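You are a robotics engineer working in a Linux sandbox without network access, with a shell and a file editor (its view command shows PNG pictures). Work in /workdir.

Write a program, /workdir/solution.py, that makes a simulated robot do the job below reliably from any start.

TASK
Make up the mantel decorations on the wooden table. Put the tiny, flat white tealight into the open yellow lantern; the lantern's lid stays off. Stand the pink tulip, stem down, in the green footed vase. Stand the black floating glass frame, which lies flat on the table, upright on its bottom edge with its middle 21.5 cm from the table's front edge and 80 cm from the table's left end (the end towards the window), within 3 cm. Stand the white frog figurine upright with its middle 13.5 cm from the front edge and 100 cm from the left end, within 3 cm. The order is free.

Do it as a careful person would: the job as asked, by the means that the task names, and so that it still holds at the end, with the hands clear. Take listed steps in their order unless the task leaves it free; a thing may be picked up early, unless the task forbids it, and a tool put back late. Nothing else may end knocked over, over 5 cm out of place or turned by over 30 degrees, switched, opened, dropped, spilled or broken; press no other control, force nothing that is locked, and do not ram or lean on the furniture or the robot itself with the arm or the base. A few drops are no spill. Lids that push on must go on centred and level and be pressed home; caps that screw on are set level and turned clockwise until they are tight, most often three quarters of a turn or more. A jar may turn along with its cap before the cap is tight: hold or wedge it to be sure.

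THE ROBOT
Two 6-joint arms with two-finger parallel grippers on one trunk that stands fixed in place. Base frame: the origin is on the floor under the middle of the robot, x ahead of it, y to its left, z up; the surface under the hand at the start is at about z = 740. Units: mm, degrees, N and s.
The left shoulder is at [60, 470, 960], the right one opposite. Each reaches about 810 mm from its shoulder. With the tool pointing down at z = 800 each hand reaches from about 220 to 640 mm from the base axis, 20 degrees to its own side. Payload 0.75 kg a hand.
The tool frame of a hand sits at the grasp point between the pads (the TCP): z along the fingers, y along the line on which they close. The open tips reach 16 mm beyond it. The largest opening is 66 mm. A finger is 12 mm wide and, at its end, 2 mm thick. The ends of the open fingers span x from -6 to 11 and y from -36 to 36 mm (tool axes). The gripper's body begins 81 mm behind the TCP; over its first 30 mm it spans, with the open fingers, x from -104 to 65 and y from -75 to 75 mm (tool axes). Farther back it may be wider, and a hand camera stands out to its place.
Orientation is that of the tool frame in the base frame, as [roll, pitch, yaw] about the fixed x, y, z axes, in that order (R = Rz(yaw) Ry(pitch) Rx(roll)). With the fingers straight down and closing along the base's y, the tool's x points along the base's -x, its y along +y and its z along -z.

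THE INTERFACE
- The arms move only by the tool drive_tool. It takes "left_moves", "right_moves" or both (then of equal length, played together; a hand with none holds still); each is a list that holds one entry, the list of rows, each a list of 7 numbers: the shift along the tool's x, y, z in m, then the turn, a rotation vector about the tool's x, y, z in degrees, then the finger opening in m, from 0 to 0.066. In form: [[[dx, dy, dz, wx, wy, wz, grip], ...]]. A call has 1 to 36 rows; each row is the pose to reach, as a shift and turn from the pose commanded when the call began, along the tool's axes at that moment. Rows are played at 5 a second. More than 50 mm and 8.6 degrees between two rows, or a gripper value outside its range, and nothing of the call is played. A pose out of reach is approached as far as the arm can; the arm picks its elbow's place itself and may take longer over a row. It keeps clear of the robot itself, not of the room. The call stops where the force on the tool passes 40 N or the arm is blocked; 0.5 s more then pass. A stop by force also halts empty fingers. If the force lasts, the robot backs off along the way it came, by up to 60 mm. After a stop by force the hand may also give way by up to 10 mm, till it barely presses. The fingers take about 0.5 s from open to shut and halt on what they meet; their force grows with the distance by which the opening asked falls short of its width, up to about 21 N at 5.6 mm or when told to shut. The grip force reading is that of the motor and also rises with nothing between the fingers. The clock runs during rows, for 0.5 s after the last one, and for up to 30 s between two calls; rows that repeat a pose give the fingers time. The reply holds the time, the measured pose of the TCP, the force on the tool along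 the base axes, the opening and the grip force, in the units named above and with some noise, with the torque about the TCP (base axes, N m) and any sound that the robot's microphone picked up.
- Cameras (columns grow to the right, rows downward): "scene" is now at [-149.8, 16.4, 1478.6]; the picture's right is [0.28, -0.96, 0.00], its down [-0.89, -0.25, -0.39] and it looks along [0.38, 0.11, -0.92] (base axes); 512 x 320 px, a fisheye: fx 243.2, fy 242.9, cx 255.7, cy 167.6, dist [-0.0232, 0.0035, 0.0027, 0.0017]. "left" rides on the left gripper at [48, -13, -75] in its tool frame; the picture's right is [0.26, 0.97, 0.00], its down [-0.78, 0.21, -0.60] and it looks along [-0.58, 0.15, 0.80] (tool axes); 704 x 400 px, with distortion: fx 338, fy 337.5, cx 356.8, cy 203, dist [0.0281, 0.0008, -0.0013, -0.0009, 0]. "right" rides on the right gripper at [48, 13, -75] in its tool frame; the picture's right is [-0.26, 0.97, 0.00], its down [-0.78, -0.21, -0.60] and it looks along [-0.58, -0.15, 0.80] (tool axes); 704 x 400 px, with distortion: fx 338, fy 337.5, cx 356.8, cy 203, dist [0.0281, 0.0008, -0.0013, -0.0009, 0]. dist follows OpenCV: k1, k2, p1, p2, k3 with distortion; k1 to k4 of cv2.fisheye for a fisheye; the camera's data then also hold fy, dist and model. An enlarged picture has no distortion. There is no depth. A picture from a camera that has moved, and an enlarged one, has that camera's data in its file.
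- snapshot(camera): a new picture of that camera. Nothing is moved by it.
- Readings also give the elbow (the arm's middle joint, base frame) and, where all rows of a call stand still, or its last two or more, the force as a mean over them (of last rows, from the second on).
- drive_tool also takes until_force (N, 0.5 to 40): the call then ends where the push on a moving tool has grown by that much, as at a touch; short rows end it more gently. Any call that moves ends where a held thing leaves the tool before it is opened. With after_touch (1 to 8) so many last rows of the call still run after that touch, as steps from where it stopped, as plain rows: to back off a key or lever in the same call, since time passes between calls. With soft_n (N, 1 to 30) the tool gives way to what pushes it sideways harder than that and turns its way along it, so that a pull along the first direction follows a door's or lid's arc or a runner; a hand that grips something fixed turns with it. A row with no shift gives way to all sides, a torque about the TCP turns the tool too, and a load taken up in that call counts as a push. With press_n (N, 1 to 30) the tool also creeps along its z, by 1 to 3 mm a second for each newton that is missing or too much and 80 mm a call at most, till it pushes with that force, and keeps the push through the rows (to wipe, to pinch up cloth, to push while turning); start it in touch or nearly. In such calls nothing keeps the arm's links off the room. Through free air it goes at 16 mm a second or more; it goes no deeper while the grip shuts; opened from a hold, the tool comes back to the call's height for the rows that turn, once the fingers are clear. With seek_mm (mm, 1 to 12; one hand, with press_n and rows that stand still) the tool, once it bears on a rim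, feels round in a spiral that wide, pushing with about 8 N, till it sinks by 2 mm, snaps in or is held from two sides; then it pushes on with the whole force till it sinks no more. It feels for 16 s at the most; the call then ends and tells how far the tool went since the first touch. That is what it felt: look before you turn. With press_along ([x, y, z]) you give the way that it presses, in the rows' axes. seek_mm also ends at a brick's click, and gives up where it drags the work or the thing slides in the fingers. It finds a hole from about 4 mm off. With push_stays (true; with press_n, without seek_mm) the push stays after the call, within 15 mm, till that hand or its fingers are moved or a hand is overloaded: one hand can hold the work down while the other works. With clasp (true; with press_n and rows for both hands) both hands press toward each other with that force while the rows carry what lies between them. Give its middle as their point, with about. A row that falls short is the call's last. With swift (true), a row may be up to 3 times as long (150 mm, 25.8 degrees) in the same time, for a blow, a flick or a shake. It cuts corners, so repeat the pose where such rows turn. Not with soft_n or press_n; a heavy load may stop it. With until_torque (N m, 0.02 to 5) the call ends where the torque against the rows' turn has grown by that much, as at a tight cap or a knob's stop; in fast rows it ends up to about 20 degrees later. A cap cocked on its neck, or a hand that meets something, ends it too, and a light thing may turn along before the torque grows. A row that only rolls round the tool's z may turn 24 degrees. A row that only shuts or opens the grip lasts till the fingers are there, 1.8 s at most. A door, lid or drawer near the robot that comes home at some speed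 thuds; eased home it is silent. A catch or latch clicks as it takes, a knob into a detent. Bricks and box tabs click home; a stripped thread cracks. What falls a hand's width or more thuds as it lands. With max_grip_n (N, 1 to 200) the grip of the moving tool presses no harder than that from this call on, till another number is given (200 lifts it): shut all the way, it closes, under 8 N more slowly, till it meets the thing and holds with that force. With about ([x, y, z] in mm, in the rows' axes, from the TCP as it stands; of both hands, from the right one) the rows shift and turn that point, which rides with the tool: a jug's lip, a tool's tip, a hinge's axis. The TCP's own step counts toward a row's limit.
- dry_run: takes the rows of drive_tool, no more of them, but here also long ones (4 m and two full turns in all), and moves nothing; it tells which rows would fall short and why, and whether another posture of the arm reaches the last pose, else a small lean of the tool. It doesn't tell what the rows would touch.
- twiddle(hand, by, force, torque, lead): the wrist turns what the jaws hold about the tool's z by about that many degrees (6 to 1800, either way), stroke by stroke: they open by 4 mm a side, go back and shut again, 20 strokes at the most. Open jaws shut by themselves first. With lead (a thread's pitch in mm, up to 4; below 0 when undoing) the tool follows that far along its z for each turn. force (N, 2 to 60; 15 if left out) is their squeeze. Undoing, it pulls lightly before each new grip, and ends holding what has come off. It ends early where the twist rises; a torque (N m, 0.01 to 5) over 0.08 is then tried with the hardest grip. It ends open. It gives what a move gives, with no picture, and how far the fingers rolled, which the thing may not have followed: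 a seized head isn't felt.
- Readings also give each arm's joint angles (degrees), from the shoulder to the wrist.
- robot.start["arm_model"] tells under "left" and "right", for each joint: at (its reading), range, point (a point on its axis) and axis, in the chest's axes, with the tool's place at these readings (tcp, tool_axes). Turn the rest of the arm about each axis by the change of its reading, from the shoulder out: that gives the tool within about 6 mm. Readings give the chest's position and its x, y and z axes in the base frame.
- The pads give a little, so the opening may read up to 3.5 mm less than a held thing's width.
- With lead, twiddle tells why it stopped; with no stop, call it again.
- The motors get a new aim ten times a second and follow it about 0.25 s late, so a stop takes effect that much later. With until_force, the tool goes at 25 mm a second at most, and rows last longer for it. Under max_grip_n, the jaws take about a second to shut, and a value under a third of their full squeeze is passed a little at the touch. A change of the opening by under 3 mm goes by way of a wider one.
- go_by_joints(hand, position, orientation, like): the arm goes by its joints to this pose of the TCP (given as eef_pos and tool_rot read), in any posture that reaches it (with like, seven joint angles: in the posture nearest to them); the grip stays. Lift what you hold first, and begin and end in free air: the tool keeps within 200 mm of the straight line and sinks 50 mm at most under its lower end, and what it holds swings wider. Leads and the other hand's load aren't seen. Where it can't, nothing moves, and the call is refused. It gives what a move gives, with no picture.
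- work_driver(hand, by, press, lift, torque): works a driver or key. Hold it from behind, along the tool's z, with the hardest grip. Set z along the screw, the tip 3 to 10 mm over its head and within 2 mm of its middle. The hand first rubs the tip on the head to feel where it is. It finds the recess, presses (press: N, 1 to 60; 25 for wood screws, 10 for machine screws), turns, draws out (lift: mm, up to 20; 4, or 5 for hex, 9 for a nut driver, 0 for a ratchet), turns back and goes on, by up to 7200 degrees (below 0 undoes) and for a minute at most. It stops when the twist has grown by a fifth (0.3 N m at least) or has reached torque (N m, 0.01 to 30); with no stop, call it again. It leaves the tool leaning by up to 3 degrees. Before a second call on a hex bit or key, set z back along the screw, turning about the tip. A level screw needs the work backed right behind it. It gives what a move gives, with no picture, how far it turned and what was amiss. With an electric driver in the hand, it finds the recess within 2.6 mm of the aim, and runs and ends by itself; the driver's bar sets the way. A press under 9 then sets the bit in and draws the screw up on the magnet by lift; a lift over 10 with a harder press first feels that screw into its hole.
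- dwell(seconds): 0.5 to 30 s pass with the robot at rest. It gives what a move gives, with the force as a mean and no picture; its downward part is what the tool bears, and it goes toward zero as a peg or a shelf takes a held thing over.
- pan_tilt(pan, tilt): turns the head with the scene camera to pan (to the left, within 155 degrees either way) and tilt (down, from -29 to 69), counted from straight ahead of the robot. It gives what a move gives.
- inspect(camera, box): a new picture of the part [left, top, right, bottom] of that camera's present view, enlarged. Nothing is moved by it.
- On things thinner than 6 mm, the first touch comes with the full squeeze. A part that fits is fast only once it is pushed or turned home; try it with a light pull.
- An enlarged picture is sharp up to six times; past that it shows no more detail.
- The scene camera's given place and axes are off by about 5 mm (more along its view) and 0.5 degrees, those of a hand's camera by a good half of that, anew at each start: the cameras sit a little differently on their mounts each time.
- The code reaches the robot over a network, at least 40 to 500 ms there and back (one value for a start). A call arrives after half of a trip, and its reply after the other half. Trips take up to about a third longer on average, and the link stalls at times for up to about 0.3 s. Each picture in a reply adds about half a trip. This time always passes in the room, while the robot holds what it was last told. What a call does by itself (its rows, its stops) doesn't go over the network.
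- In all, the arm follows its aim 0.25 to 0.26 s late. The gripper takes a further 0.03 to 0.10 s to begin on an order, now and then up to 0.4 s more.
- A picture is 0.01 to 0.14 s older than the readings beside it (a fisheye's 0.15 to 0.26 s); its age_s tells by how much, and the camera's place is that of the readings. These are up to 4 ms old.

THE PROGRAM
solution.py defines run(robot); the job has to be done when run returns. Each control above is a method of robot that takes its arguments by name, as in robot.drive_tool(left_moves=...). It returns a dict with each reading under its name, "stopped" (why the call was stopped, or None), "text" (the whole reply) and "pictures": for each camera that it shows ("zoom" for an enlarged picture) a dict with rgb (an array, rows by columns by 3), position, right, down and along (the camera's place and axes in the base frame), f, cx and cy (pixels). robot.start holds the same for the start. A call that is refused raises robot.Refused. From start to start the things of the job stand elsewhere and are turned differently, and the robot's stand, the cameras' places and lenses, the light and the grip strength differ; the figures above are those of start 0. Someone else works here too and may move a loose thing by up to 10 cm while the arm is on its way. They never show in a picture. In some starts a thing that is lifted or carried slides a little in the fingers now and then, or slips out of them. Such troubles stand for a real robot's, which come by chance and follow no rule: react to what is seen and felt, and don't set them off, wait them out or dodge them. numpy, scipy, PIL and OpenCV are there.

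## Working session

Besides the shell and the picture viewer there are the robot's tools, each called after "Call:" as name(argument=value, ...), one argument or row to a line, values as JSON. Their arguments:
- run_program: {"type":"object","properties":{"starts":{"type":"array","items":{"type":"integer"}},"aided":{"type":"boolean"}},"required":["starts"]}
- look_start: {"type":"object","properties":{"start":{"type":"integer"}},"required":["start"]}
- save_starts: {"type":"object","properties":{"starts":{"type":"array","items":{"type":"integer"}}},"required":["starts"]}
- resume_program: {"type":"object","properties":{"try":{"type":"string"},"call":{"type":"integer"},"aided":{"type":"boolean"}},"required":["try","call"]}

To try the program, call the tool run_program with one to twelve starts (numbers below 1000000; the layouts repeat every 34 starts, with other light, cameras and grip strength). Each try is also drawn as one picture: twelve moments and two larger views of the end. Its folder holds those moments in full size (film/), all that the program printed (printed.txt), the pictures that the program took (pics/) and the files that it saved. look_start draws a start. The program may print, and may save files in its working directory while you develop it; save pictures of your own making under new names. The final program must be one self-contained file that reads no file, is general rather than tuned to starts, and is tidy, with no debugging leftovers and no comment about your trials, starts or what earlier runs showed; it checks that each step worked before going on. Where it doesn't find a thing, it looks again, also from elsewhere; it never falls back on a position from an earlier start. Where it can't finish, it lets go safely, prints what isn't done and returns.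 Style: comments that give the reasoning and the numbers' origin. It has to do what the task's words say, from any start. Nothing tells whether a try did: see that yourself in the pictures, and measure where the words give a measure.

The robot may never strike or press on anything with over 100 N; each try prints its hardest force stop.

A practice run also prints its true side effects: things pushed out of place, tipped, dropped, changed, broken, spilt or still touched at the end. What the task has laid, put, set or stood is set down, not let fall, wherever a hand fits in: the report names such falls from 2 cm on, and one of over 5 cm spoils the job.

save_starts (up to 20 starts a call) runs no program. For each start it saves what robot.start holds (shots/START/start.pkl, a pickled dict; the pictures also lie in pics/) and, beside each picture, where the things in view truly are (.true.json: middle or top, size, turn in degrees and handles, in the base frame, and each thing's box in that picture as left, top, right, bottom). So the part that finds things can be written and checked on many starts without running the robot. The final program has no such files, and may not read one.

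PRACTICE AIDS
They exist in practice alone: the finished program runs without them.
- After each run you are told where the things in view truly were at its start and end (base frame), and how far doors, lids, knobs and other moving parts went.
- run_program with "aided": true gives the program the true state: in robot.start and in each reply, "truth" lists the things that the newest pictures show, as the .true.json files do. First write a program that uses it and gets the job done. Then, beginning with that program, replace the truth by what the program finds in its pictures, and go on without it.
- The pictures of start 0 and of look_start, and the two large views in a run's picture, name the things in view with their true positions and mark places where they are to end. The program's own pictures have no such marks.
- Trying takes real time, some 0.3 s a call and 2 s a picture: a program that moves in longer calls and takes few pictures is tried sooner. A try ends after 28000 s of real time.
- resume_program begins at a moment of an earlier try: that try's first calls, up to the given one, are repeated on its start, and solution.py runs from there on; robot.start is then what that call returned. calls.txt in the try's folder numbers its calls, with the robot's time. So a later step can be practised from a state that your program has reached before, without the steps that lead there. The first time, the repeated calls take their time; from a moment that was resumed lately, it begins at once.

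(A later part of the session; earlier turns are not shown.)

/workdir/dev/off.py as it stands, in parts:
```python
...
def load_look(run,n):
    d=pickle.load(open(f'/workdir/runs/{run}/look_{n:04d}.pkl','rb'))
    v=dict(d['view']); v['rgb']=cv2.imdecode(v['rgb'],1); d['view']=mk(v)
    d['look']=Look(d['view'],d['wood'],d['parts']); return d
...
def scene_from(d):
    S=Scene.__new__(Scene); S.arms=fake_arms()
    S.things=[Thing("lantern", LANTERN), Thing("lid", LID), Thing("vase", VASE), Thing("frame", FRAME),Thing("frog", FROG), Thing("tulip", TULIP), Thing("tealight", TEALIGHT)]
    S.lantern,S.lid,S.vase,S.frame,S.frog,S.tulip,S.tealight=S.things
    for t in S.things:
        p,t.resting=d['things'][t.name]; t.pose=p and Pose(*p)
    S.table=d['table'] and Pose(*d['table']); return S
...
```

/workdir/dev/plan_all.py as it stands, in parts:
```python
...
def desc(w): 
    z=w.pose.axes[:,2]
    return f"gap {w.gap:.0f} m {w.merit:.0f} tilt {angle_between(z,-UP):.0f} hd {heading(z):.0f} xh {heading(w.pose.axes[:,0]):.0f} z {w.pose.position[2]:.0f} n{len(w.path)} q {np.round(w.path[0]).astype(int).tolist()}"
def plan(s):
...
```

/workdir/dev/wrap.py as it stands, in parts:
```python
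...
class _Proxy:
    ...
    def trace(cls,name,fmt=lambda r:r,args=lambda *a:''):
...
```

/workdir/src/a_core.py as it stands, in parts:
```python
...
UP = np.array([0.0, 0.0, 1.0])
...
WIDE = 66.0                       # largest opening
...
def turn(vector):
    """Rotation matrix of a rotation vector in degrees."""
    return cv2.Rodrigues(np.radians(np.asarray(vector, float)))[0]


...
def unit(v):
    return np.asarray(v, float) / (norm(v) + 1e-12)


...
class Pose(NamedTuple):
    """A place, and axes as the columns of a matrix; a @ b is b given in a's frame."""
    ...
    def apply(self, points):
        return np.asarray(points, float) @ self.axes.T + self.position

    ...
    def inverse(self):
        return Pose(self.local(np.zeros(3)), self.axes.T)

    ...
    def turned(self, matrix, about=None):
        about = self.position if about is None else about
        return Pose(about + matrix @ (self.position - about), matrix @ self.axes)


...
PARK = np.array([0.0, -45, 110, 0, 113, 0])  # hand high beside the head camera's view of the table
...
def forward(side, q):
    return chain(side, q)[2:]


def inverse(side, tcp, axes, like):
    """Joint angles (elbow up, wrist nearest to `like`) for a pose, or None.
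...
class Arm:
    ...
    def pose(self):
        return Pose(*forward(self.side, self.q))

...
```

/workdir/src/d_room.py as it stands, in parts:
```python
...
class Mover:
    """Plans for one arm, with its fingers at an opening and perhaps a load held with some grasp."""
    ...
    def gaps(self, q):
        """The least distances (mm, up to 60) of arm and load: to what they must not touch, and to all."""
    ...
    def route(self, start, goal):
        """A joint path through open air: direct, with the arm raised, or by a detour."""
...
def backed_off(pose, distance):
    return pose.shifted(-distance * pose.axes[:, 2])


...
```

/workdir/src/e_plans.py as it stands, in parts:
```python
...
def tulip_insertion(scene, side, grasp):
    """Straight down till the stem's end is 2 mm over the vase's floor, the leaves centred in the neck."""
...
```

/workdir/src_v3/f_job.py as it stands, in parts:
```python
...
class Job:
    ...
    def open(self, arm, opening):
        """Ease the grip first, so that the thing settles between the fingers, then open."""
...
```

Call:
run_program(
  starts=[214,215,216,217,218,219,220,221,222,223,224,225],
  aided=true,
)

```text
start 214: the program ran to its end; ended at 489 s after 241 calls; force stops 0; side effects: none; picture: runs/040_start214/film.png
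truly, at the start (base frame, mm): tealight middle [281.0, 513.0, 748.0], turned -55.0 degrees; ceramic lantern middle [388.0, 245.0, 848.0], turned 130.0 degrees; silk tulip middle [366.0, 359.0, 751.0], turned -90.0 degrees; footed vase middle [417.0, 463.0, 828.0], turned -175.0 degrees; floating frame middle [354.0, -80.0, 755.0], turned 90.0 degrees; framing table top [525.0, -50.0, 740.0], turned -90.0 degrees; frog figurine middle [286.0, -291.0, 790.0], turned -90.0 degrees; top rail middle [580.0, -300.0, 957.0], turned 78.0 degrees; glazed beach photo middle [580.0, -300.0, 853.0], turned 78.0 degrees
truly, at the end (base frame, mm): tealight middle [386.0, 246.0, 753.0], turned -114.0 degrees; ceramic lantern middle [388.0, 245.0, 848.0], turned 130.0 degrees; silk tulip middle [403.0, 471.0, 892.0], turned -105.0 degrees; footed vase middle [417.0, 463.0, 828.0], turned -175.0 degrees; floating frame middle [415.0, 45.0, 854.0], turned 90.0 degrees; framing table top [525.0, -50.0, 740.0], turned -90.0 degrees; frog figurine middle [339.0, -156.0, 790.0], turned -91.0 degrees
truly, parts that move: green candle key slides from 0 (shut) to 2 (open) mm: -0 at the start, -0 to -0 on the way, -0 at the end; minute hand turns from 0 (shut) to 360 (open) degrees: 0 at the start, 0 to 0 on the way, 0 at the end; hour hand turns from 0 (shut) to 360 (open) degrees: -0 at the start, -0 to -0 on the way, -0 at the end; second hand turns from 0 (shut) to 360 (open) degrees: -0 at the start, -0 to -0 on the way, -0 at the end; cream candle key slides from 0 (shut) to 2 (open) mm: -0 at the start, -0 to -0 on the way, -0 at the end
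All four decorations are in place.

start 215: the program ran to its end; ended at 536 s after 220 calls; force stops 0; side effects: none; picture: runs/040_start215/film.png
truly, at the start (base frame, mm): tealight middle [426.0, 456.0, 748.0], turned -155.0 degrees; ceramic lantern middle [433.0, 243.0, 848.0], turned 79.0 degrees; silk tulip middle [416.0, 359.0, 751.0], turned -90.0 degrees; footed vase middle [320.0, 554.0, 828.0], turned -102.0 degrees; floating frame middle [404.0, -80.0, 755.0], turned 90.0 degrees; framing table top [575.0, -50.0, 740.0], turned -90.0 degrees; frog figurine middle [299.0, -369.0, 790.0], turned -90.0 degrees; top rail middle [630.0, -300.0, 957.0], turned 78.0 degrees
truly, at the end (base frame, mm): tealight middle [432.0, 244.0, 753.0], turned 175.0 degrees; ceramic lantern middle [433.0, 243.0, 848.0], turned 79.0 degrees; silk tulip middle [314.0, 569.0, 892.0], turned -139.0 degrees; footed vase middle [320.0, 554.0, 828.0], turned -102.0 degrees; floating frame middle [471.0, 45.0, 854.0], turned 89.0 degrees; framing table top [575.0, -50.0, 740.0], turned -90.0 degrees; frog figurine middle [387.0, -157.0, 790.0], turned -90.0 degrees
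truly, parts that move: green candle key slides from 0 (shut) to 2 (open) mm: -0 at the start, -0 to -0 on the way, -0 at the end; cream candle key slides from 0 (shut) to 2 (open) mm: -0 at the start, -0 to -0 on the way, -0 at the end; left framing table drawer slides from 0 (shut) to 685 (open) mm: 0 at the start, 0 to 0 on the way, 0 at the end; minute hand turns from 0 (shut) to 360 (open) degrees: 0 at the start, 0 to 0 on the way, 0 at the end; second hand turns from 0 (shut) to 360 (open) degrees: -0 at the start, -0 to -0 on the way, -0 at the end; right framing table drawer slides from 0 (shut) to 685 (open) mm: 0 at the start, 0 to 0 on the way, 0 at the end
All four decorations are in place.

start 216: the program ran to its end; ended at 448 s after 221 calls; force stops 0; side effects: none; picture: runs/040_start216/film.png
truly, at the start (base frame, mm): tealight middle [375.0, 281.0, 748.0], turned -158.0 degrees; ceramic lantern middle [479.0, 219.0, 848.0], turned -88.0 degrees; silk tulip middle [416.0, 359.0, 751.0], turned -90.0 degrees; footed vase middle [373.0, 510.0, 828.0], turned 14.0 degrees; floating frame middle [404.0, -80.0, 755.0], turned 90.0 degrees; framing table top [575.0, -50.0, 740.0], turned -90.0 degrees; frog figurine middle [439.0, -291.0, 790.0], turned -90.0 degrees; top rail middle [630.0, -300.0, 957.0], turned 78.0 degrees
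truly, at the end (base frame, mm): tealight middle [481.0, 223.0, 753.0], turned -23.0 degrees; ceramic lantern middle [479.0, 219.0, 848.0], turned -88.0 degrees; silk tulip middle [387.0, 498.0, 891.0], turned -146.0 degrees; footed vase middle [373.0, 510.0, 828.0], turned 14.0 degrees; floating frame middle [471.0, 46.0, 854.0], turned 90.0 degrees; framing table top [575.0, -50.0, 740.0], turned -90.0 degrees; frog figurine middle [390.0, -156.0, 790.0], turned -90.0 degrees
truly, parts that move: green candle key slides from 0 (shut) to 2 (open) mm: -0 at the start, -0 to -0 on the way, -0 at the end; cream candle key slides from 0 (shut) to 2 (open) mm: -0 at the start, -0 to -0 on the way, -0 at the end; left framing table drawer slides from 0 (shut) to 685 (open) mm: 0 at the start, 0 to 0 on the way, 0 at the end; right framing table drawer slides from 0 (shut) to 685 (open) mm: 0 at the start, 0 to 0 on the way, 0 at the end
All four decorations are in place.

start 217: the program ran to its end; ended at 430 s after 213 calls; force stops 0; side effects: none; picture: runs/040_start217/film.png
truly, at the start (base frame, mm): tealight middle [285.0, 371.0, 748.0], turned 40.0 degrees; ceramic lantern middle [470.0, 127.0, 848.0], turned 89.0 degrees; silk tulip middle [416.0, 259.0, 751.0], turned -90.0 degrees; footed vase middle [421.0, 423.0, 828.0], turned -13.0 degrees; floating frame middle [404.0, -180.0, 755.0], turned 90.0 degrees; framing table top [575.0, -150.0, 740.0], turned -90.0 degrees; frog figurine middle [317.0, -496.0, 790.0], turned -90.0 degrees; glazed poppy photo middle [403.0, -180.0, 756.0], turned 90.0 degrees; floating frame pane middle [403.0, -180.0, 754.0], turned 90.0 degrees
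truly, at the end (base frame, mm): tealight middle [470.0, 128.0, 753.0], turned 20.0 degrees; ceramic lantern middle [470.0, 127.0, 848.0], turned 89.0 degrees; silk tulip middle [412.0, 437.0, 892.0], turned -130.0 degrees; footed vase middle [421.0, 423.0, 828.0], turned -13.0 degrees; floating frame middle [465.0, -53.0, 854.0], turned 90.0 degrees; frog figurine middle [388.0, -254.0, 790.0], turned -90.0 degrees
truly, parts that move: green candle key slides from 0 (shut) to 2 (open) mm: -0 at the start, -0 to -0 on the way, -0 at the end; cream candle key slides from 0 (shut) to 2 (open) mm: -0 at the start, -0 to -0 on the way, -0 at the end; minute hand turns from 0 (shut) to 360 (open) degrees: 0 at the start, 0 to 0 on the way, 0 at the end; second hand turns from 0 (shut) to 360 (open) degrees: -0 at the start, -0 to -0 on the way, -0 at the end; hour hand turns from 0 (shut) to 360 (open) degrees: -0 at the start, -0 to -0 on the way, -0 at the end; left framing table drawer slides from 0 (shut) to 685 (open) mm: 0 at the start, 0 to 0 on the way, 0 at the end; winding key turns from 0 (shut) to 360 (open) degrees: 0 at the start, 0 to 0 on the way, 0 at the end; right framing table drawer slides from 0 (shut) to 685 (open) mm: 0 at the start, 0 to 0 on the way, 0 at the end
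All four decorations are in place.

start 218: the program ran to its end; ended at 443 s after 219 calls; force stops 0; side effects: none; picture: runs/040_start218/film.png
truly, at the start (base frame, mm): tealight middle [286.0, 186.0, 748.0], turned 56.0 degrees; ceramic lantern middle [451.0, 139.0, 848.0], turned 69.0 degrees; silk tulip middle [416.0, 259.0, 751.0], turned -90.0 degrees; footed vase middle [305.0, 417.0, 828.0], turned 95.0 degrees; floating frame middle [404.0, -180.0, 755.0], turned 90.0 degrees; framing table top [575.0, -150.0, 740.0], turned -90.0 degrees; frog figurine middle [413.0, -470.0, 790.0], turned -90.0 degrees; glazed poppy photo middle [403.0, -180.0, 756.0], turned 90.0 degrees; floating frame pane middle [403.0, -180.0, 754.0], turned 90.0 degrees
truly, at the end (base frame, mm): tealight middle [450.0, 140.0, 753.0], turned 72.0 degrees; ceramic lantern middle [451.0, 139.0, 848.0], turned 69.0 degrees; silk tulip middle [309.0, 438.0, 897.0], turned -158.0 degrees; footed vase middle [305.0, 417.0, 828.0], turned 95.0 degrees; floating frame middle [462.0, -53.0, 854.0], turned 90.0 degrees; frog figurine middle [387.0, -250.0, 790.0], turned -90.0 degrees
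truly, parts that move: green candle key slides from 0 (shut) to 2 (open) mm: -0 at the start, -0 to -0 on the way, -0 at the end; cream candle key slides from 0 (shut) to 2 (open) mm: -0 at the start, -0 to -0 on the way, -0 at the end; minute hand turns from 0 (shut) to 360 (open) degrees: 0 at the start, 0 to 0 on the way, 0 at the end; hour hand turns from 0 (shut) to 360 (open) degrees: -0 at the start, -0 to -0 on the way, -0 at the end; left framing table drawer slides from 0 (shut) to 685 (open) mm: 0 at the start, 0 to 0 on the way, 0 at the end; second hand turns from 0 (shut) to 360 (open) degrees: -0 at the start, -0 to -0 on the way, -0 at the end; right framing table drawer slides from 0 (shut) to 685 (open) mm: 0 at the start, 0 to 0 on the way, 0 at the end
All four decorations are in place.

start 219: the program ran to its end; ended at 527 s after 270 calls; force stops 0; side effects: none; picture: runs/040_start219/film.png
truly, at the start (base frame, mm): tealight middle [338.0, 351.0, 748.0], turned 172.0 degrees; ceramic lantern middle [455.0, 124.0, 848.0], turned -105.0 degrees; silk tulip middle [466.0, 259.0, 751.0], turned -90.0 degrees; footed vase middle [511.0, 446.0, 828.0], turned -110.0 degrees; floating frame middle [454.0, -180.0, 755.0], turned 90.0 degrees; framing table top [625.0, -150.0, 740.0], turned -90.0 degrees; frog figurine middle [519.0, -491.0, 790.0], turned -90.0 degrees; glazed poppy photo middle [453.0, -180.0, 756.0], turned 90.0 degrees; floating frame pane middle [453.0, -180.0, 754.0], turned 90.0 degrees
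truly, at the end (base frame, mm): tealight middle [453.0, 125.0, 753.0], turned 157.0 degrees; ceramic lantern middle [455.0, 124.0, 848.0], turned -105.0 degrees; silk tulip middle [504.0, 460.0, 892.0], turned -139.0 degrees; footed vase middle [511.0, 446.0, 828.0], turned -110.0 degrees; floating frame middle [519.0, -53.0, 854.0], turned 90.0 degrees; frog figurine middle [434.0, -253.0, 790.0], turned -76.0 degrees
truly, parts that move: green candle key slides from 0 (shut) to 2 (open) mm: -0 at the start, -0 to -0 on the way, -0 at the end; minute hand turns from 0 (shut) to 360 (open) degrees: 0 at the start, 0 to 0 on the way, 0 at the end; hour hand turns from 0 (shut) to 360 (open) degrees: -0 at the start, -0 to -0 on the way, -0 at the end; left framing table drawer slides from 0 (shut) to 685 (open) mm: 0 at the start, 0 to 0 on the way, 0 at the end; cream candle key slides from 0 (shut) to 2 (open) mm: -0 at the start, -0 to -0 on the way, -0 at the end; second hand turns from 0 (shut) to 360 (open) degrees: -0 at the start, -0 to -0 on the way, -0 at the end; winding key turns from 0 (shut) to 360 (open) degrees: 0 at the start, 0 to 0 on the way, 0 at the end; right framing table drawer slides from 0 (shut) to 685 (open) mm: 0 at the start, 0 to 0 on the way, 0 at the end
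Putting the frog at its place: the frog has tipped over.
All four decorations are in place.

start 220: the program ran to its end; ended at 570 s after 267 calls; force stops 0; side effects: none; picture: runs/040_start220/film.png
truly, at the start (base frame, mm): tealight middle [277.0, 188.0, 748.0], turned -55.0 degrees; ceramic lantern middle [433.0, 152.0, 848.0], turned 71.0 degrees; silk tulip middle [416.0, 259.0, 751.0], turned -90.0 degrees; footed vase middle [421.0, 394.0, 828.0], turned -133.0 degrees; floating frame middle [404.0, -180.0, 755.0], turned 90.0 degrees; framing table top [575.0, -150.0, 740.0], turned -90.0 degrees; frog figurine middle [393.0, -340.0, 790.0], turned -90.0 degrees; glazed poppy photo middle [403.0, -180.0, 756.0], turned 90.0 degrees; floating frame pane middle [403.0, -180.0, 754.0], turned 90.0 degrees
truly, at the end (base frame, mm): tealight middle [432.0, 153.0, 753.0], turned -55.0 degrees; ceramic lantern middle [433.0, 152.0, 848.0], turned 71.0 degrees; silk tulip middle [427.0, 406.0, 893.0], turned -95.0 degrees; footed vase middle [415.0, 394.0, 828.0], turned -142.0 degrees; floating frame middle [465.0, -53.0, 854.0], turned 90.0 degrees; frog figurine middle [389.0, -255.0, 790.0], turned -89.0 degrees
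truly, parts that move: green candle key slides from 0 (shut) to 2 (open) mm: -0 at the start, -0 to -0 on the way, -0 at the end; cream candle key slides from 0 (shut) to 2 (open) mm: -0 at the start, -0 to -0 on the way, -0 at the end; minute hand turns from 0 (shut) to 360 (open) degrees: 0 at the start, 0 to 0 on the way, 0 at the end; second hand turns from 0 (shut) to 360 (open) degrees: -0 at the start, -0 to -0 on the way, -0 at the end; hour hand turns from 0 (shut) to 360 (open) degrees: -0 at the start, -0 to -0 on the way, -0 at the end; left framing table drawer slides from 0 (shut) to 685 (open) mm: 0 at the start, 0 to 0 on the way, 0 at the end; right framing table drawer slides from 0 (shut) to 685 (open) mm: 0 at the start, 0 to 0 on the way, 0 at the end
All four decorations are in place.

start 221: the program ran to its end; ended at 517 s after 235 calls; force stops 0; side effects: none; picture: runs/040_start221/film.png
truly, at the start (base frame, mm): tealight middle [343.0, 443.0, 748.0], turned -21.0 degrees; ceramic lantern middle [373.0, 164.0, 848.0], turned -5.0 degrees; silk tulip middle [416.0, 259.0, 751.0], turned -90.0 degrees; footed vase middle [468.0, 439.0, 828.0], turned -33.0 degrees; floating frame middle [404.0, -180.0, 755.0], turned 90.0 degrees; framing table top [575.0, -150.0, 740.0], turned -90.0 degrees; frog figurine middle [370.0, -446.0, 790.0], turned -90.0 degrees; glazed poppy photo middle [403.0, -180.0, 756.0], turned 90.0 degrees; floating frame pane middle [403.0, -180.0, 754.0], turned 90.0 degrees
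truly, at the end (base frame, mm): tealight middle [376.0, 170.0, 753.0], turned -110.0 degrees; ceramic lantern middle [373.0, 164.0, 848.0], turned -5.0 degrees; silk tulip middle [474.0, 462.0, 898.0], turned -172.0 degrees; footed vase middle [468.0, 439.0, 828.0], turned -33.0 degrees; floating frame middle [472.0, -54.0, 854.0], turned 90.0 degrees; frog figurine middle [389.0, -255.0, 790.0], turned -90.0 degrees
truly, parts that move: green candle key slides from 0 (shut) to 2 (open) mm: -0 at the start, -0 to -0 on the way, -0 at the end; minute hand turns from 0 (shut) to 360 (open) degrees: 0 at the start, 0 to 0 on the way, 0 at the end; second hand turns from 0 (shut) to 360 (open) degrees: -0 at the start, -0 to -0 on the way, -0 at the end; hour hand turns from 0 (shut) to 360 (open) degrees: -0 at the start, -0 to -0 on the way, -0 at the end; cream candle key slides from 0 (shut) to 2 (open) mm: -0 at the start, -0 to -0 on the way, -0 at the end; left framing table drawer slides from 0 (shut) to 685 (open) mm: 0 at the start, 0 to 0 on the way, 0 at the end; winding key turns from 0 (shut) to 360 (open) degrees: 0 at the start, 0 to 0 on the way, 0 at the end; right framing table drawer slides from 0 (shut) to 685 (open) mm: 0 at the start, 0 to 0 on the way, 0 at the end
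All four decorations are in place.

start 222: the program ran to its end; ended at 490 s after 257 calls; force stops 0; side effects: none; picture: runs/040_start222/film.png
truly, at the start (base frame, mm): tealight middle [285.0, 383.0, 748.0], turned -68.0 degrees; ceramic lantern middle [429.0, 178.0, 848.0], turned -90.0 degrees; silk tulip middle [366.0, 309.0, 751.0], turned -90.0 degrees; footed vase middle [356.0, 497.0, 828.0], turned -141.0 degrees; floating frame middle [354.0, -130.0, 755.0], turned 90.0 degrees; framing table top [525.0, -100.0, 740.0], turned -90.0 degrees; frog figurine middle [262.0, -445.0, 790.0], turned -90.0 degrees; top rail middle [580.0, -350.0, 957.0], turned 78.0 degrees; glazed beach photo middle [580.0, -350.0, 853.0], turned 78.0 degrees
truly, at the end (base frame, mm): tealight middle [428.0, 179.0, 753.0], turned -18.0 degrees; ceramic lantern middle [429.0, 178.0, 848.0], turned -90.0 degrees; silk tulip middle [346.0, 510.0, 892.0], turned -132.0 degrees; footed vase middle [356.0, 497.0, 828.0], turned -141.0 degrees; floating frame middle [417.0, -8.0, 854.0], turned 88.0 degrees; frog figurine middle [339.0, -209.0, 790.0], turned -90.0 degrees
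truly, parts that move: green candle key slides from 0 (shut) to 2 (open) mm: -0 at the start, -0 to -0 on the way, -0 at the end; minute hand turns from 0 (shut) to 360 (open) degrees: 0 at the start, 0 to 0 on the way, 0 at the end; second hand turns from 0 (shut) to 360 (open) degrees: -0 at the start, -0 to -0 on the way, -0 at the end; hour hand turns from 0 (shut) to 360 (open) degrees: -0 at the start, -0 to -0 on the way, -0 at the end; cream candle key slides from 0 (shut) to 2 (open) mm: -0 at the start, -0 to -0 on the way, -0 at the end; winding key turns from 0 (shut) to 360 (open) degrees: 0 at the start, 0 to 0 on the way, 0 at the end; right framing table drawer slides from 0 (shut) to 685 (open) mm: 0 at the start, 0 to 0 on the way, 0 at the end
Putting the tealight into the lantern: the fingers closed to 0 mm: that is not the tealight.
All four decorations are in place.

start 223: the program ran to its end; ended at 544 s after 224 calls; force stops 0; side effects: none; picture: runs/040_start223/film.png
truly, at the start (base frame, mm): tealight middle [244.0, 363.0, 748.0], turned 176.0 degrees; ceramic lantern middle [307.0, 107.0, 848.0], turned -2.0 degrees; silk tulip middle [366.0, 259.0, 751.0], turned -90.0 degrees; footed vase middle [383.0, 413.0, 828.0], turned -66.0 degrees; floating frame middle [354.0, -180.0, 755.0], turned 90.0 degrees; framing table top [525.0, -150.0, 740.0], turned -90.0 degrees; frog figurine middle [414.0, -424.0, 790.0], turned -90.0 degrees; glazed poppy photo middle [353.0, -180.0, 756.0], turned 90.0 degrees; floating frame pane middle [353.0, -180.0, 754.0], turned 90.0 degrees; top rail middle [457.0, -180.0, 755.0], turned 90.0 degrees
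truly, at the end (base frame, mm): tealight middle [308.0, 102.0, 753.0], turned -79.0 degrees; ceramic lantern middle [307.0, 107.0, 848.0], turned -2.0 degrees; silk tulip middle [398.0, 402.0, 892.0], turned -140.0 degrees; footed vase middle [383.0, 413.0, 828.0], turned -66.0 degrees; floating frame middle [421.0, -54.0, 854.0], turned 90.0 degrees; frog figurine middle [339.0, -255.0, 790.0], turned -90.0 degrees; lantern lid middle [350.0, 600.0, 790.0], turned -90.0 degrees
truly, parts that move: cream candle key slides from 0 (shut) to 2 (open) mm: -0 at the start, -0 to -0 on the way, -0 at the end; green candle key slides from 0 (shut) to 2 (open) mm: -0 at the start, -0 to -0 on the way, -0 at the end; minute hand turns from 0 (shut) to 360 (open) degrees: 0 at the start, 0 to 0 on the way, 0 at the end; second hand turns from 0 (shut) to 360 (open) degrees: -0 at the start, -0 to -0 on the way, -0 at the end; hour hand turns from 0 (shut) to 360 (open) degrees: -0 at the start, -0 to -0 on the way, -0 at the end; walnut frame easel leg turns from 0 (shut) to 32 (open) degrees: -0 at the start, -0 to -0 on the way, -0 at the end; winding key turns from 0 (shut) to 360 (open) degrees: 0 at the start, 0 to 0 on the way, 0 at the end; right framing table drawer slides from 0 (shut) to 685 (open) mm: 0 at the start, 0 to 0 on the way, 0 at the end
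All four decorations are in place.

start 224: the program ran to its end; ended at 452 s after 223 calls; force stops 0; side effects: none; picture: runs/040_start224/film.png
truly, at the start (base frame, mm): tealight middle [263.0, 467.0, 748.0], turned 125.0 degrees; ceramic lantern middle [317.0, 171.0, 848.0], turned 104.0 degrees; silk tulip middle [366.0, 309.0, 751.0], turned -90.0 degrees; footed vase middle [394.0, 467.0, 828.0], turned 137.0 degrees; floating frame middle [354.0, -130.0, 755.0], turned 90.0 degrees; framing table top [525.0, -100.0, 740.0], turned -90.0 degrees; frog figurine middle [306.0, -419.0, 790.0], turned -90.0 degrees; top rail middle [580.0, -350.0, 957.0], turned 78.0 degrees; flameless candle middle [530.0, 320.0, 791.0], turned -90.0 degrees; flameless candle middle [550.0, 430.0, 806.0], turned -90.0 degrees; glazed beach photo middle [580.0, -350.0, 853.0], turned 78.0 degrees; green candle key middle [519.0, 430.0, 760.0], slid to -0.0 (shut 0.0, open 2.0)
truly, at the end (base frame, mm): tealight middle [316.0, 174.0, 753.0], turned 35.0 degrees; ceramic lantern middle [317.0, 171.0, 848.0], turned 104.0 degrees; silk tulip middle [405.0, 451.0, 892.0], turned -160.0 degrees; footed vase middle [394.0, 467.0, 828.0], turned 137.0 degrees; floating frame middle [417.0, -2.0, 854.0], turned 90.0 degrees; frog figurine middle [336.0, -203.0, 790.0], turned -90.0 degrees
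truly, parts that move: green candle key slides from 0 (shut) to 2 (open) mm: -0 at the start, -0 to -0 on the way, -0 at the end; minute hand turns from 0 (shut) to 360 (open) degrees: 0 at the start, 0 to 0 on the way, 0 at the end; second hand turns from 0 (shut) to 360 (open) degrees: -0 at the start, -0 to -0 on the way, -0 at the end; hour hand turns from 0 (shut) to 360 (open) degrees: -0 at the start, -0 to -0 on the way, -0 at the end; cream candle key slides from 0 (shut) to 2 (open) mm: -0 at the start, -0 to -0 on the way, -0 at the end; winding key turns from 0 (shut) to 360 (open) degrees: 0 at the start, 0 to 0 on the way, 0 at the end; right framing table drawer slides from 0 (shut) to 685 (open) mm: 0 at the start, 0 to 0 on the way, 0 at the end
All four decorations are in place.

start 225: the program ran to its end; ended at 587 s after 253 calls; force stops 0; side effects: none; picture: runs/040_start225/film.png
truly, at the start (base frame, mm): tealight middle [386.0, 323.0, 748.0], turned 172.0 degrees; ceramic lantern middle [443.0, 137.0, 848.0], turned 172.0 degrees; silk tulip middle [466.0, 259.0, 751.0], turned -90.0 degrees; footed vase middle [518.0, 370.0, 828.0], turned -105.0 degrees; floating frame middle [454.0, -180.0, 755.0], turned 90.0 degrees; framing table top [625.0, -150.0, 740.0], turned -90.0 degrees; frog figurine middle [395.0, -436.0, 790.0], turned -90.0 degrees; glazed poppy photo middle [453.0, -180.0, 756.0], turned 90.0 degrees; floating frame pane middle [453.0, -180.0, 754.0], turned 90.0 degrees
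truly, at the end (base frame, mm): tealight middle [444.0, 137.0, 753.0], turned 158.0 degrees; ceramic lantern middle [443.0, 137.0, 848.0], turned 172.0 degrees; silk tulip middle [505.0, 380.0, 893.0], turned -109.0 degrees; footed vase middle [518.0, 370.0, 828.0], turned -105.0 degrees; floating frame middle [518.0, -46.0, 854.0], turned 91.0 degrees; frog figurine middle [434.0, -247.0, 790.0], turned -90.0 degrees
truly, parts that move: minute hand turns from 0 (shut) to 360 (open) degrees: 0 at the start, 0 to 0 on the way, 0 at the end; hour hand turns from 0 (shut) to 360 (open) degrees: -0 at the start, -0 to -0 on the way, -0 at the end; green candle key slides from 0 (shut) to 2 (open) mm: -0 at the start, -0 to -0 on the way, -0 at the end; cream candle key slides from 0 (shut) to 2 (open) mm: -0 at the start, -0 to -0 on the way, -0 at the end; left framing table drawer slides from 0 (shut) to 685 (open) mm: 0 at the start, 0 to 0 on the way, 0 at the end; second hand turns from 0 (shut) to 360 (open) degrees: -0 at the start, -0 to -0 on the way, -0 at the end; right framing table drawer slides from 0 (shut) to 685 (open) mm: 0 at the start, 0 to 0 on the way, 0 at the end
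All four decorations are in place.
```

```bash
cd /workdir; for s in 220 222 219; do echo == $s; grep -v "upd.*moved [0-4] \|follow miss\|_done\|release\|look_at\|held_tulip\|look_down" runs/040_start$s/log.txt | cut -c1-170 | head -48; done
```

```text
== 220
  153 #51  calib rms 0.34 n14 [-6.8 -2.6  3.8  0.3 -0.3 -0.4] [(array([-0.3, -0.1,  0.4,  1.9,  1. , -0. ]), array([-2.8,  1.4,  1.6])), (array([ 0.9, -0.1,  0.4, -2.9,  
  153 #51  table [250.6 744. ] -0.20 true [255. 750.]
  202 #72        truth tealight [277.0, 188.0, 748.0] -> [298.0, 141.0, 748.0] yaw -57.0 tilt 0
  204 #78        upd tealight seen err [-5.2 -3.3] moved 52 yaw 0
  204 #78    come_in tealight gap 18 tilt 0 n12 q[53, 26, 120, 0, 35, 98] miss [ 1.   0.7 47.5] F [ 0.9 -3.1  5.6] -> False (36s)
  219 #85        upd lantern seen err [-6.6 -2.6] moved 5 yaw 0
  230 #90    come_in tealight gap 18 tilt 10 n14 q[56, 28, 116, -4, 26, 15] miss [ 2.5 -1.9  0.3] F [-5.8  7.   5.3] -> True (20s)
  231 #91   take  -> left w 36.9 grasp [ 1.6  0.5 19.8] (100s)
  236 #92      held tealight in tool [ 0.4  7.  12.2] tilt 0 w 36.9 z 969
  252 #105   come_in lantern gap 15 tilt 10 n5 q[41, 20, 83, 1, 67, -4] miss [ 0.7 -1.6 -2.4] F [ 0.6 -1.4  5. ] -> True (31s)
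  254 #106   SOUND heard: thud
  254 #106      truth tealight [431.0, 153.0, 946.0] -> [432.0, 153.0, 753.0] yaw -55.0 tilt 0
  259 #109  put_tealight  -> None (175s)
  305 #134    come_in tulip gap 18 tilt 0 n10 q[41, 23, 125, 0, 31, 41] miss [-0.6  0.5 -1.3] F [-6.2  4.7  5.4] -> True (32s)
  306 #135       truth silk tulip [416.0, 259.0, 751.0] -> [415.0, 268.0, 753.0] yaw -83.0 tilt 86
  306 #135   take  -> left w 2.3 grasp [-210.6   -3.3   10.3] (66s)
  313 #136      held tulip in tool [-107.2   15.7    1.3] tilt 86 w 1.6 z 997
  320 #137      held tulip in tool [-97.3  17.6   3.9] tilt 88 w 1.6 z 877
  329 #142        truth silk tulip [344.0, 156.0, 754.0] -> [337.0, 154.0, 757.0] yaw 3.0 tilt 90
  332 #144        truth silk tulip [337.0, 154.0, 757.0] -> [349.0, 155.0, 755.0] yaw 5.0 tilt 89
  334 #145   set_down  -> None (10s)
  342 #148       upd tulip seen err [-8.8 -4.9] moved 21 yaw -85
  351 #154        upd lantern seen err [-5.8 -1.9] moved 5 yaw 0
  370 #166    come_in tulip gap 18 tilt 10 n14 q[58, 53, 63, -5, 72, -26] miss [ 1.1  2.  -2.6] F [-3.4  3.5  3.7] -> True (32s)
  371 #167   take  -> left w 18.5 grasp [-1.9 -1.7  2.8] (47s)
  383 #170      held tulip in tool [105.2   7.5  22.1] tilt 90 w 14.3 z 898
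  394 #172      held tulip in tool [98.   7.5 26.6] tilt 0 w 14.3 z 1187
  416 #187   come_in vase gap 18 tilt 80 n13 q[7, -16, 155, -16, -40, 11] miss [-0.5  0.2  0.7] F [ 1.5 -1.   8.3] -> True (48s)
  421 #191       truth silk tulip [427.0, 396.0, 899.0] -> [401.0, 405.0, 895.0] yaw 48.0 tilt 16
  425 #192  put_tulip  -> None (268s)
  430 #193      truth silk tulip [401.0, 405.0, 895.0] -> [427.0, 406.0, 893.0] yaw -95.0 tilt 19
  430 #193      truth footed vase [421.0, 394.0, 828.0] -> [415.0, 394.0, 828.0] yaw -142.0 tilt 0
  430 #194      upd vase seen err [-6.1 -2.9] moved 5 yaw 0
  460 #211    come_in frame gap 18 tilt 0 n5 q[33, 48, 71, 0, 62, -57] miss [-1.2 -0.7 -1.4] F [-13.1  -7.8   4. ] -> True (14s)
  461 #212       truth floating frame [404.0, -180.0, 755.0] -> [401.0, -180.0, 755.0] yaw 90.0 tilt 90
  461 #212   take  -> right w 16.5 grasp [  1.  104.4  17.7] (31s)
  475 #214      held frame in tool [ -4.6 104.7  21.9] tilt 2 w 16.5 z 960
  485 #221   set_down  -> None (14s)
  485 #221  put_frame  -> None (71s)
  491 #223      upd frame seen err [-6.9 -3.5] moved 6 yaw -90
  511 #238    come_in frog gap 18 tilt 0 n6 q[23, 17, 117, 0, 46, -66] miss [-1.4  2.1 -0.7] F [4.1 1.3 6. ] -> True (21s)
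  513 #239       truth frog figurine [393.0, -340.0, 790.0] -> [389.0, -340.0, 790.0] yaw -88.0 tilt 2
  513 #239   take  -> right w 34.9 grasp [ 4.8 17.5 79.3] (31s)
  516 #240      held frog in tool [15.6  3.7 29. ] tilt 3 w 34.2 z 833
  516 #242    held_frog true [[381.0, -253.0, 804.0], 3] -> back 2.0 side 1.7 c [ 373.6 -254.9  803. ] (6s)
  525 #247        truth frog figurine [387.0, -255.0, 791.0] -> [389.0, -255.0, 790.0] yaw -89.0 tilt 0
  525 #247        grip 39/200 frog [387.0, -255.0, 791.0] 3 -> [389.0, -255.0, 790.0] 0 z 821.0
  528 #249        grip 66/200 frog [389.0, -255.0, 790.0] 0 -> [389.0, -255.0, 790.0] 0 z 820.5
== 222
  142 #51  calib rms 0.30 n14 [ 8.3 -5.4  0.7 -0.5  0.3 -0.5] [(array([-1.3, -0.6,  0.8,  5. , -2.8,  0.3]), array([ 5.1,  1.8, -5.6])), (array([-0.1, -0. ,  0.5,  0.3, -
  142 #51  table [212.9 790.3] -0.00 true [205. 800.]
  180 #70        upd vase seen err [6.7 0. ] moved 7 yaw 0
  192 #79        truth tealight [285.0, 383.0, 748.0] -> [366.0, 379.0, 748.0] yaw -63.0 tilt 0
  194 #81    come_in tealight gap 18 tilt 0 n8 q[21, 15, 142, 0, 23, 36] miss [-0.1  0.   0.5] F [-1.4  0.   6.7] -> True (33s)
  199 #85   take TROUBLE the fingers closed to 0 mm: that is not the tealight
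  199 #85  put_tealight TROUBLE the fingers closed to 0 mm: that is not the tealight
  206 #97      upd vase seen err [ 4.6 -6.8] moved 7 yaw 0
  206 #97      upd tealight seen err [ 8.3 -4. ] moved 81 yaw 0
  206 #97  recover  -> None (40s)
  237 #115    come_in tealight gap 17 tilt 10 n11 q[23, 24, 123, -15, 38, -55] miss [0.1 0.6 0.4] F [ 2.3 -1.8  6.3] -> True (31s)
  239 #116       truth tealight [366.0, 379.0, 748.0] -> [369.0, 379.0, 749.0] yaw -63.0 tilt 0
  239 #116   take  -> left w 36.5 grasp [-0.4 -2.1 19.8] (56s)
  242 #117      held tealight in tool [ 5.4 -5.7 11.2] tilt 1 w 36.5 z 920
  247 #118      held tealight in tool [ 9.2 -1.8 12.6] tilt 0 w 36.5 z 1023
  257 #129   come_in lantern gap 15 tilt 10 n5 q[39, 33, 61, -1, 96, -6] miss [ 0.8  0.3 -0.5] F [ 19.4 -16.7   1.6] -> True (28s)
  258 #130   SOUND heard: thud
  258 #130      truth tealight [428.0, 179.0, 947.0] -> [428.0, 179.0, 753.0] yaw -18.0 tilt 0
  262 #133  put_tealight  -> None (115s)
  297 #156    come_in tulip gap 18 tilt 25 n12 q[18, 28, 118, -144, -12, -12] miss [ 0.5 -0.3  0.1] F [-8.7  3.2  7.3] -> True (30s)
  298 #157       truth silk tulip [366.0, 309.0, 751.0] -> [367.0, 304.0, 753.0] yaw -89.0 tilt 88
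  298 #157   take  -> left w 16.2 grasp [-7.2  8.5  5.8] (50s)
  310 #160      held tulip in tool [-102.5   -3.5  -27.1] tilt 88 w 15.0 z 922
  330 #163      held tulip in tool [-95.8   3.1 -25.9] tilt 2 w 14.9 z 1185
  341 #175   come_in vase gap 18 tilt 108 n13 q[-47, 19, 145, 92, 108, 18] miss [-0.3 -0.1  3.3] F [-4.4 -6.7 13.9] -> True (34s)
  344 #177       truth silk tulip [353.0, 498.0, 899.0] -> [351.0, 500.0, 899.0] yaw -120.0 tilt 4
  346 #179       truth silk tulip [351.0, 501.0, 899.0] -> [346.0, 510.0, 892.0] yaw -132.0 tilt 20
  349 #180  put_tulip  -> None (152s)
  385 #203    come_in frame gap 18 tilt 0 n5 q[40, 48, 70, 0, 62, -50] miss [-0.4 -1.6 -1.5] F [1.2 1.6 5.4] -> True (19s)
  386 #204   take  -> right w 16.2 grasp [  1.5 104.7  17.1] (32s)
  398 #206      held frame in tool [ -3.5 104.   10.3] tilt 2 w 16.4 z 958
  408 #213        truth floating frame [420.0, -8.0, 854.0] -> [417.0, -8.0, 854.0] yaw 88.0 tilt 0
  408 #213   set_down  -> None (14s)
  408 #213  put_frame  -> None (68s)
  431 #228    come_in frog gap 18 tilt 0 n7 q[10, -3, 147, 0, 36, -81] miss [-1.   0.7 -0.3] F [1.6 2.  8.7] -> True (17s)
  433 #229       truth frog figurine [262.0, -445.0, 790.0] -> [263.0, -446.0, 790.0] yaw -87.0 tilt 3
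  433 #229   take  -> right w 34.8 grasp [ 3.5 14.1 79.1] (27s)
  439 #230      held frog in tool [13.5 14.2 28.7] tilt 1 w 34.7 z 834
  439 #232    held_frog true [[334.0, -211.0, 805.0], 1] -> back 1.0 side 1.0 c [ 343.3 -213.   803.7] (5s)
  447 #237        grip 39/200 frog [339.0, -208.0, 791.0] 2 -> [339.0, -209.0, 790.0] 0 z 820.3
  450 #239        grip 66/200 frog [339.0, -209.0, 790.0] 0 -> [339.0, -209.0, 790.0] 0 z 820.7
  452 #240   stand_frog  -> None (16s)
  452 #240  put_frog  -> None (58s)
  489 #257  real 983
== 219
  142 #51  calib rms 0.34 n14 [ 1.4 -0.4  5.1 -0.5  0.2  0.1] [(array([ 0.1, -0.1,  0.2,  0.9, -0.3,  4.2]), array([ 2.5, -2. , -2.4])), (array([-0.7, -0.6,  1. ,  1.8, -
  142 #51  table [306.  745.2] -0.30 true [305. 750.]
  189 #77    come_in tealight gap 18 tilt 0 n5 q[23, 20, 131, 0, 29, -7] miss [ 0.2 -0.4 -0. ] F [-2.8  0.2  6.5] -> True (30s)
  191 #78   take  -> left w 36.7 grasp [ 0.7  0.3 18.4] (48s)
  193 #79      held tealight in tool [ 2.4  2.2 10.3] tilt 0 w 36.2 z 808
  209 #91   come_in lantern gap 17 tilt 0 n5 q[42, 36, 56, 0, 88, -3] miss [ 1.2 -0.4 -2.2] F [ 3.8 -3.8  5.9] -> True (28s)
  210 #92   SOUND heard: thud
  210 #92      truth tealight [453.0, 125.0, 947.0] -> [453.0, 125.0, 753.0] yaw 157.0 tilt 0
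  215 #95  put_tealight  -> None (120s)
  223 #101      upd vase seen err [ 0.4 -1.8] moved 5 yaw 0
  249 #115    come_in tulip gap 18 tilt 20 n12 q[26, 44, 85, -16, 34, 38] miss [ 2.7 -2.4  1.7] F [-15.7   7.6   4. ] -> True (26s)
  250 #116       truth silk tulip [466.0, 259.0, 751.0] -> [466.0, 262.0, 755.0] yaw -93.0 tilt 89
  250 #116   take  -> left w 19.0 grasp [-5.9 -2.9  5.4] (53s)
  261 #119      held tulip in tool [ 97.3   7.8 -31.8] tilt 90 w 15.7 z 937
  270 #121      held tulip in tool [ 96.6   0.6 -35.8] tilt 2 w 15.0 z 1187
  270 #125   come_in vase gap 18 tilt 107 n13 q[-22, 39, 97, 96, 109, -134] miss [  0.3   0.7 189.7] F [-6.9 -3.5  0.9] -> False (12s)
  286 #139   come_in vase gap 11 tilt 110 n13 q[-21, 38, 103, 101, 108, -139] miss [0.5 1.4 4.5] F [-11.1  -3.9  10.8] -> True (40s)
  291 #143       truth silk tulip [510.0, 446.0, 899.0] -> [504.0, 460.0, 892.0] yaw -139.0 tilt 20
  294 #144  put_tulip  -> None (167s)
  329 #165    come_in frame gap 18 tilt 10 n5 q[27, 54, 59, 10, 63, -66] miss [ 0.8  1.9 -0.7] F [-21.3 -11.8   3.8] -> True (16s)
  330 #166   take  -> right w 16.4 grasp [  1.5 106.7  19.7] (32s)
  346 #168      held frame in tool [ -0.1 102.5  21.3] tilt 1 w 16.6 z 957
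  354 #174   set_down  -> None (10s)
  354 #174  put_frame  -> None (74s)
  371 #183        truth frog figurine [519.0, -491.0, 790.0] -> [565.0, -424.0, 784.0] yaw -73.0 tilt 57
  372 #184        truth frog figurine [565.0, -424.0, 784.0] -> [598.0, -421.0, 772.0] yaw -72.0 tilt 91
  374 #188        upd frog seen err [-5.8 -0.4] moved 68 yaw 98
  374 #188    come_in frog gap 18 tilt 0 n7 q[-1, 32, 92, 0, 57, -91] miss [ 0.1 -1.4 49.5] F [ 7.6  0.3 -6.3] -> False (25s)
  374 #189   take TROUBLE the frog has tipped over
  374 #189  put_frog TROUBLE the frog has tipped over
  386 #200  recover  -> None (31s)
  410 #211    come_in frog gap 18 tilt 0 n10 q[9, 39, 83, 0, 58, 83] miss [-0.3  1.3 -0.5] F [4.4 0.  5.9] -> True (19s)
  411 #212   take  -> right w 20.8 grasp [-24.7  49.9  12.4] (34s)
  419 #213      held frog in tool [-47.6  42.1  33.8] tilt 90 w 20.8 z 814
  424 #216        truth frog figurine [497.0, -417.0, 777.0] -> [494.0, -409.0, 773.0] yaw -33.0 tilt 95
  426 #218        truth frog figurine [494.0, -409.0, 773.0] -> [496.0, -413.0, 772.0] yaw -32.0 tilt 90
  428 #219   set_down  -> None (12s)
  432 #221       upd frog seen err [-5.5 -0.2] moved 37 yaw 131
  450 #233    come_in frog gap 18 tilt 30 n6 q[20, 50, 73, -18, 82, -31] miss [ 1.9 -0.8 -1.2] F [6.2 3.3 3.7] -> True (20s)
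  451 #234       truth frog figurine [496.0, -413.0, 772.0] -> [492.0, -414.0, 772.0] yaw -34.0 tilt 91
  451 #234   take  -> right w 37.1 grasp [ 4.4 14.5 80.1] (32s)
  453 #235      held frog in tool [ 28.9 -15.6  10.4] tilt 91 w 37.2 z 781
  453 #237    held_frog true [[496.0, -405.0, 786.0], 91] -> back 88.4 side 5.2 c [ 491.2 -406.3  783.1] (5s)
  469 #240      held frog in tool [28.7 -9.6 12.2] tilt 1 w 36.4 z 871
  470 #243    held_frog true [[432.0, -254.0, 809.0], 1] -> back 1.8 side -2.1 c [ 430.  -256.6  808.8] (6s)
  479 #247       grip 0/1 frog [437.0, -252.0, 792.0] 4 -> [434.0, -253.0, 790.0] 0 z 821.6
  480 #248       held frog in tool [ 30.6 -10.9   6.6] tilt 4 w 36.8 z 821
  483 #250        truth frog figurine [438.0, -252.0, 790.0] -> [434.0, -253.0, 790.0] yaw -76.0 tilt 0
```

```bash
cd /workdir; ls runs/040_start220/look_01[89]* runs/040_start220/film; sed -n 186,195p runs/040_start220/calls.txt; cat > /tmp/t2.py <<'EOF'
exec(open('/workdir/dev/plan_all.py').read().split('def plan(s)')[0])
d=load_look('040_start220',184); S=scene_from(d); S.eyes=FakeEyes
q=d['arms']['left'][0]; pose=Pose(*forward('left',q)); grasp=S.tulip.pose.inverse()@pose
w=tulip_insertion(S,'left',grasp); print(desc(w))
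S.tulip.pose=w.pose@grasp.inverse()
m=Mover(S,'left',WIDE)
q=m.trace(w.path[0],[backed_off(w.pose,70)])[0][-1]
print('gap after backing',m.gaps(q))
path=m.route(q,PARK)
v=S.vase.pose.position; up=S.tulip.pose
lean=unit([-20,11,0]); S.tulip.pose=up.turned(turn(np.cross(UP,lean)*16),v+UP*85)
print('mid',S.tulip.pose.apply([-105,0,0]),'bloom',S.tulip.pose.position)
for q in [q]+path[:14]: print(forward('left',q)[0],np.round(m.gaps(q),1))
EOF
python /tmp/t2.py
```

```text
runs/040_start220/look_0181.pkl
runs/040_start220/look_0182.pkl
runs/040_start220/look_0184.pkl
runs/040_start220/look_0194.pkl
runs/040_start220/look_0197.pkl
runs/040_start220/look_0199.pkl

runs/040_start220/film:
00_0s.png
01_23s.png
02_46s.png
03_85s.png
04_120s.png
05_152s.png
06_208s.png
07_244s.png
08_320s.png
09_399s.png
10_476s.png
11_570s.png
186 413.9 s drive_tool
187 415.6 s drive_tool
188 416.7 s drive_tool
189 418.6 s drive_tool
190 419.9 s dwell
191 421.4 s drive_tool
192 424.7 s drive_tool
193 430.3 s drive_tool
194 430.5 s inspect
195 432.0 s drive_tool
gap 18 m 17 tilt 80 hd -17 xh 165 z 1001 n13 q [7, -16, 155, -15, -40, 11]
gap after backing (np.float64(49.12647631528988), np.float64(49.12647631528988))
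mid [400.8 399.3 896.4] bloom [375.5 413.2 997.3]
[ 351.   412.3 1013.8] [11. 11.]
[ 351.   412.3 1013.8] [11. 11.]
[ 353.8  416.2 1014.2] [15.7 15.7]
[ 356.4  420.  1014.7] [17.9 17.9]
[ 358.9  423.9 1015.1] [13.1 13.1]
[ 361.1  427.7 1015.7] [8.5 8.5]
[ 363.2  431.4 1016.3] [4.1 4.1]
[ 365.   435.2 1016.9] [-0.1 -0.1]
[ 366.7  438.9 1017.5] [-3.8 -3.8]
[ 368.3  442.5 1018.2] [-7. -7.]
[ 369.6  446.1 1019. ] [-10.6 -10.6]
[ 370.8  449.6 1019.7] [-11.3 -11.3]
[ 371.7  453.  1020.5] [-12.9 -12.9]
[ 372.5  456.4 1021.3] [-9.4 -9.4]
[ 373.1  459.7 1022.2] [-6.4 -6.4]
```

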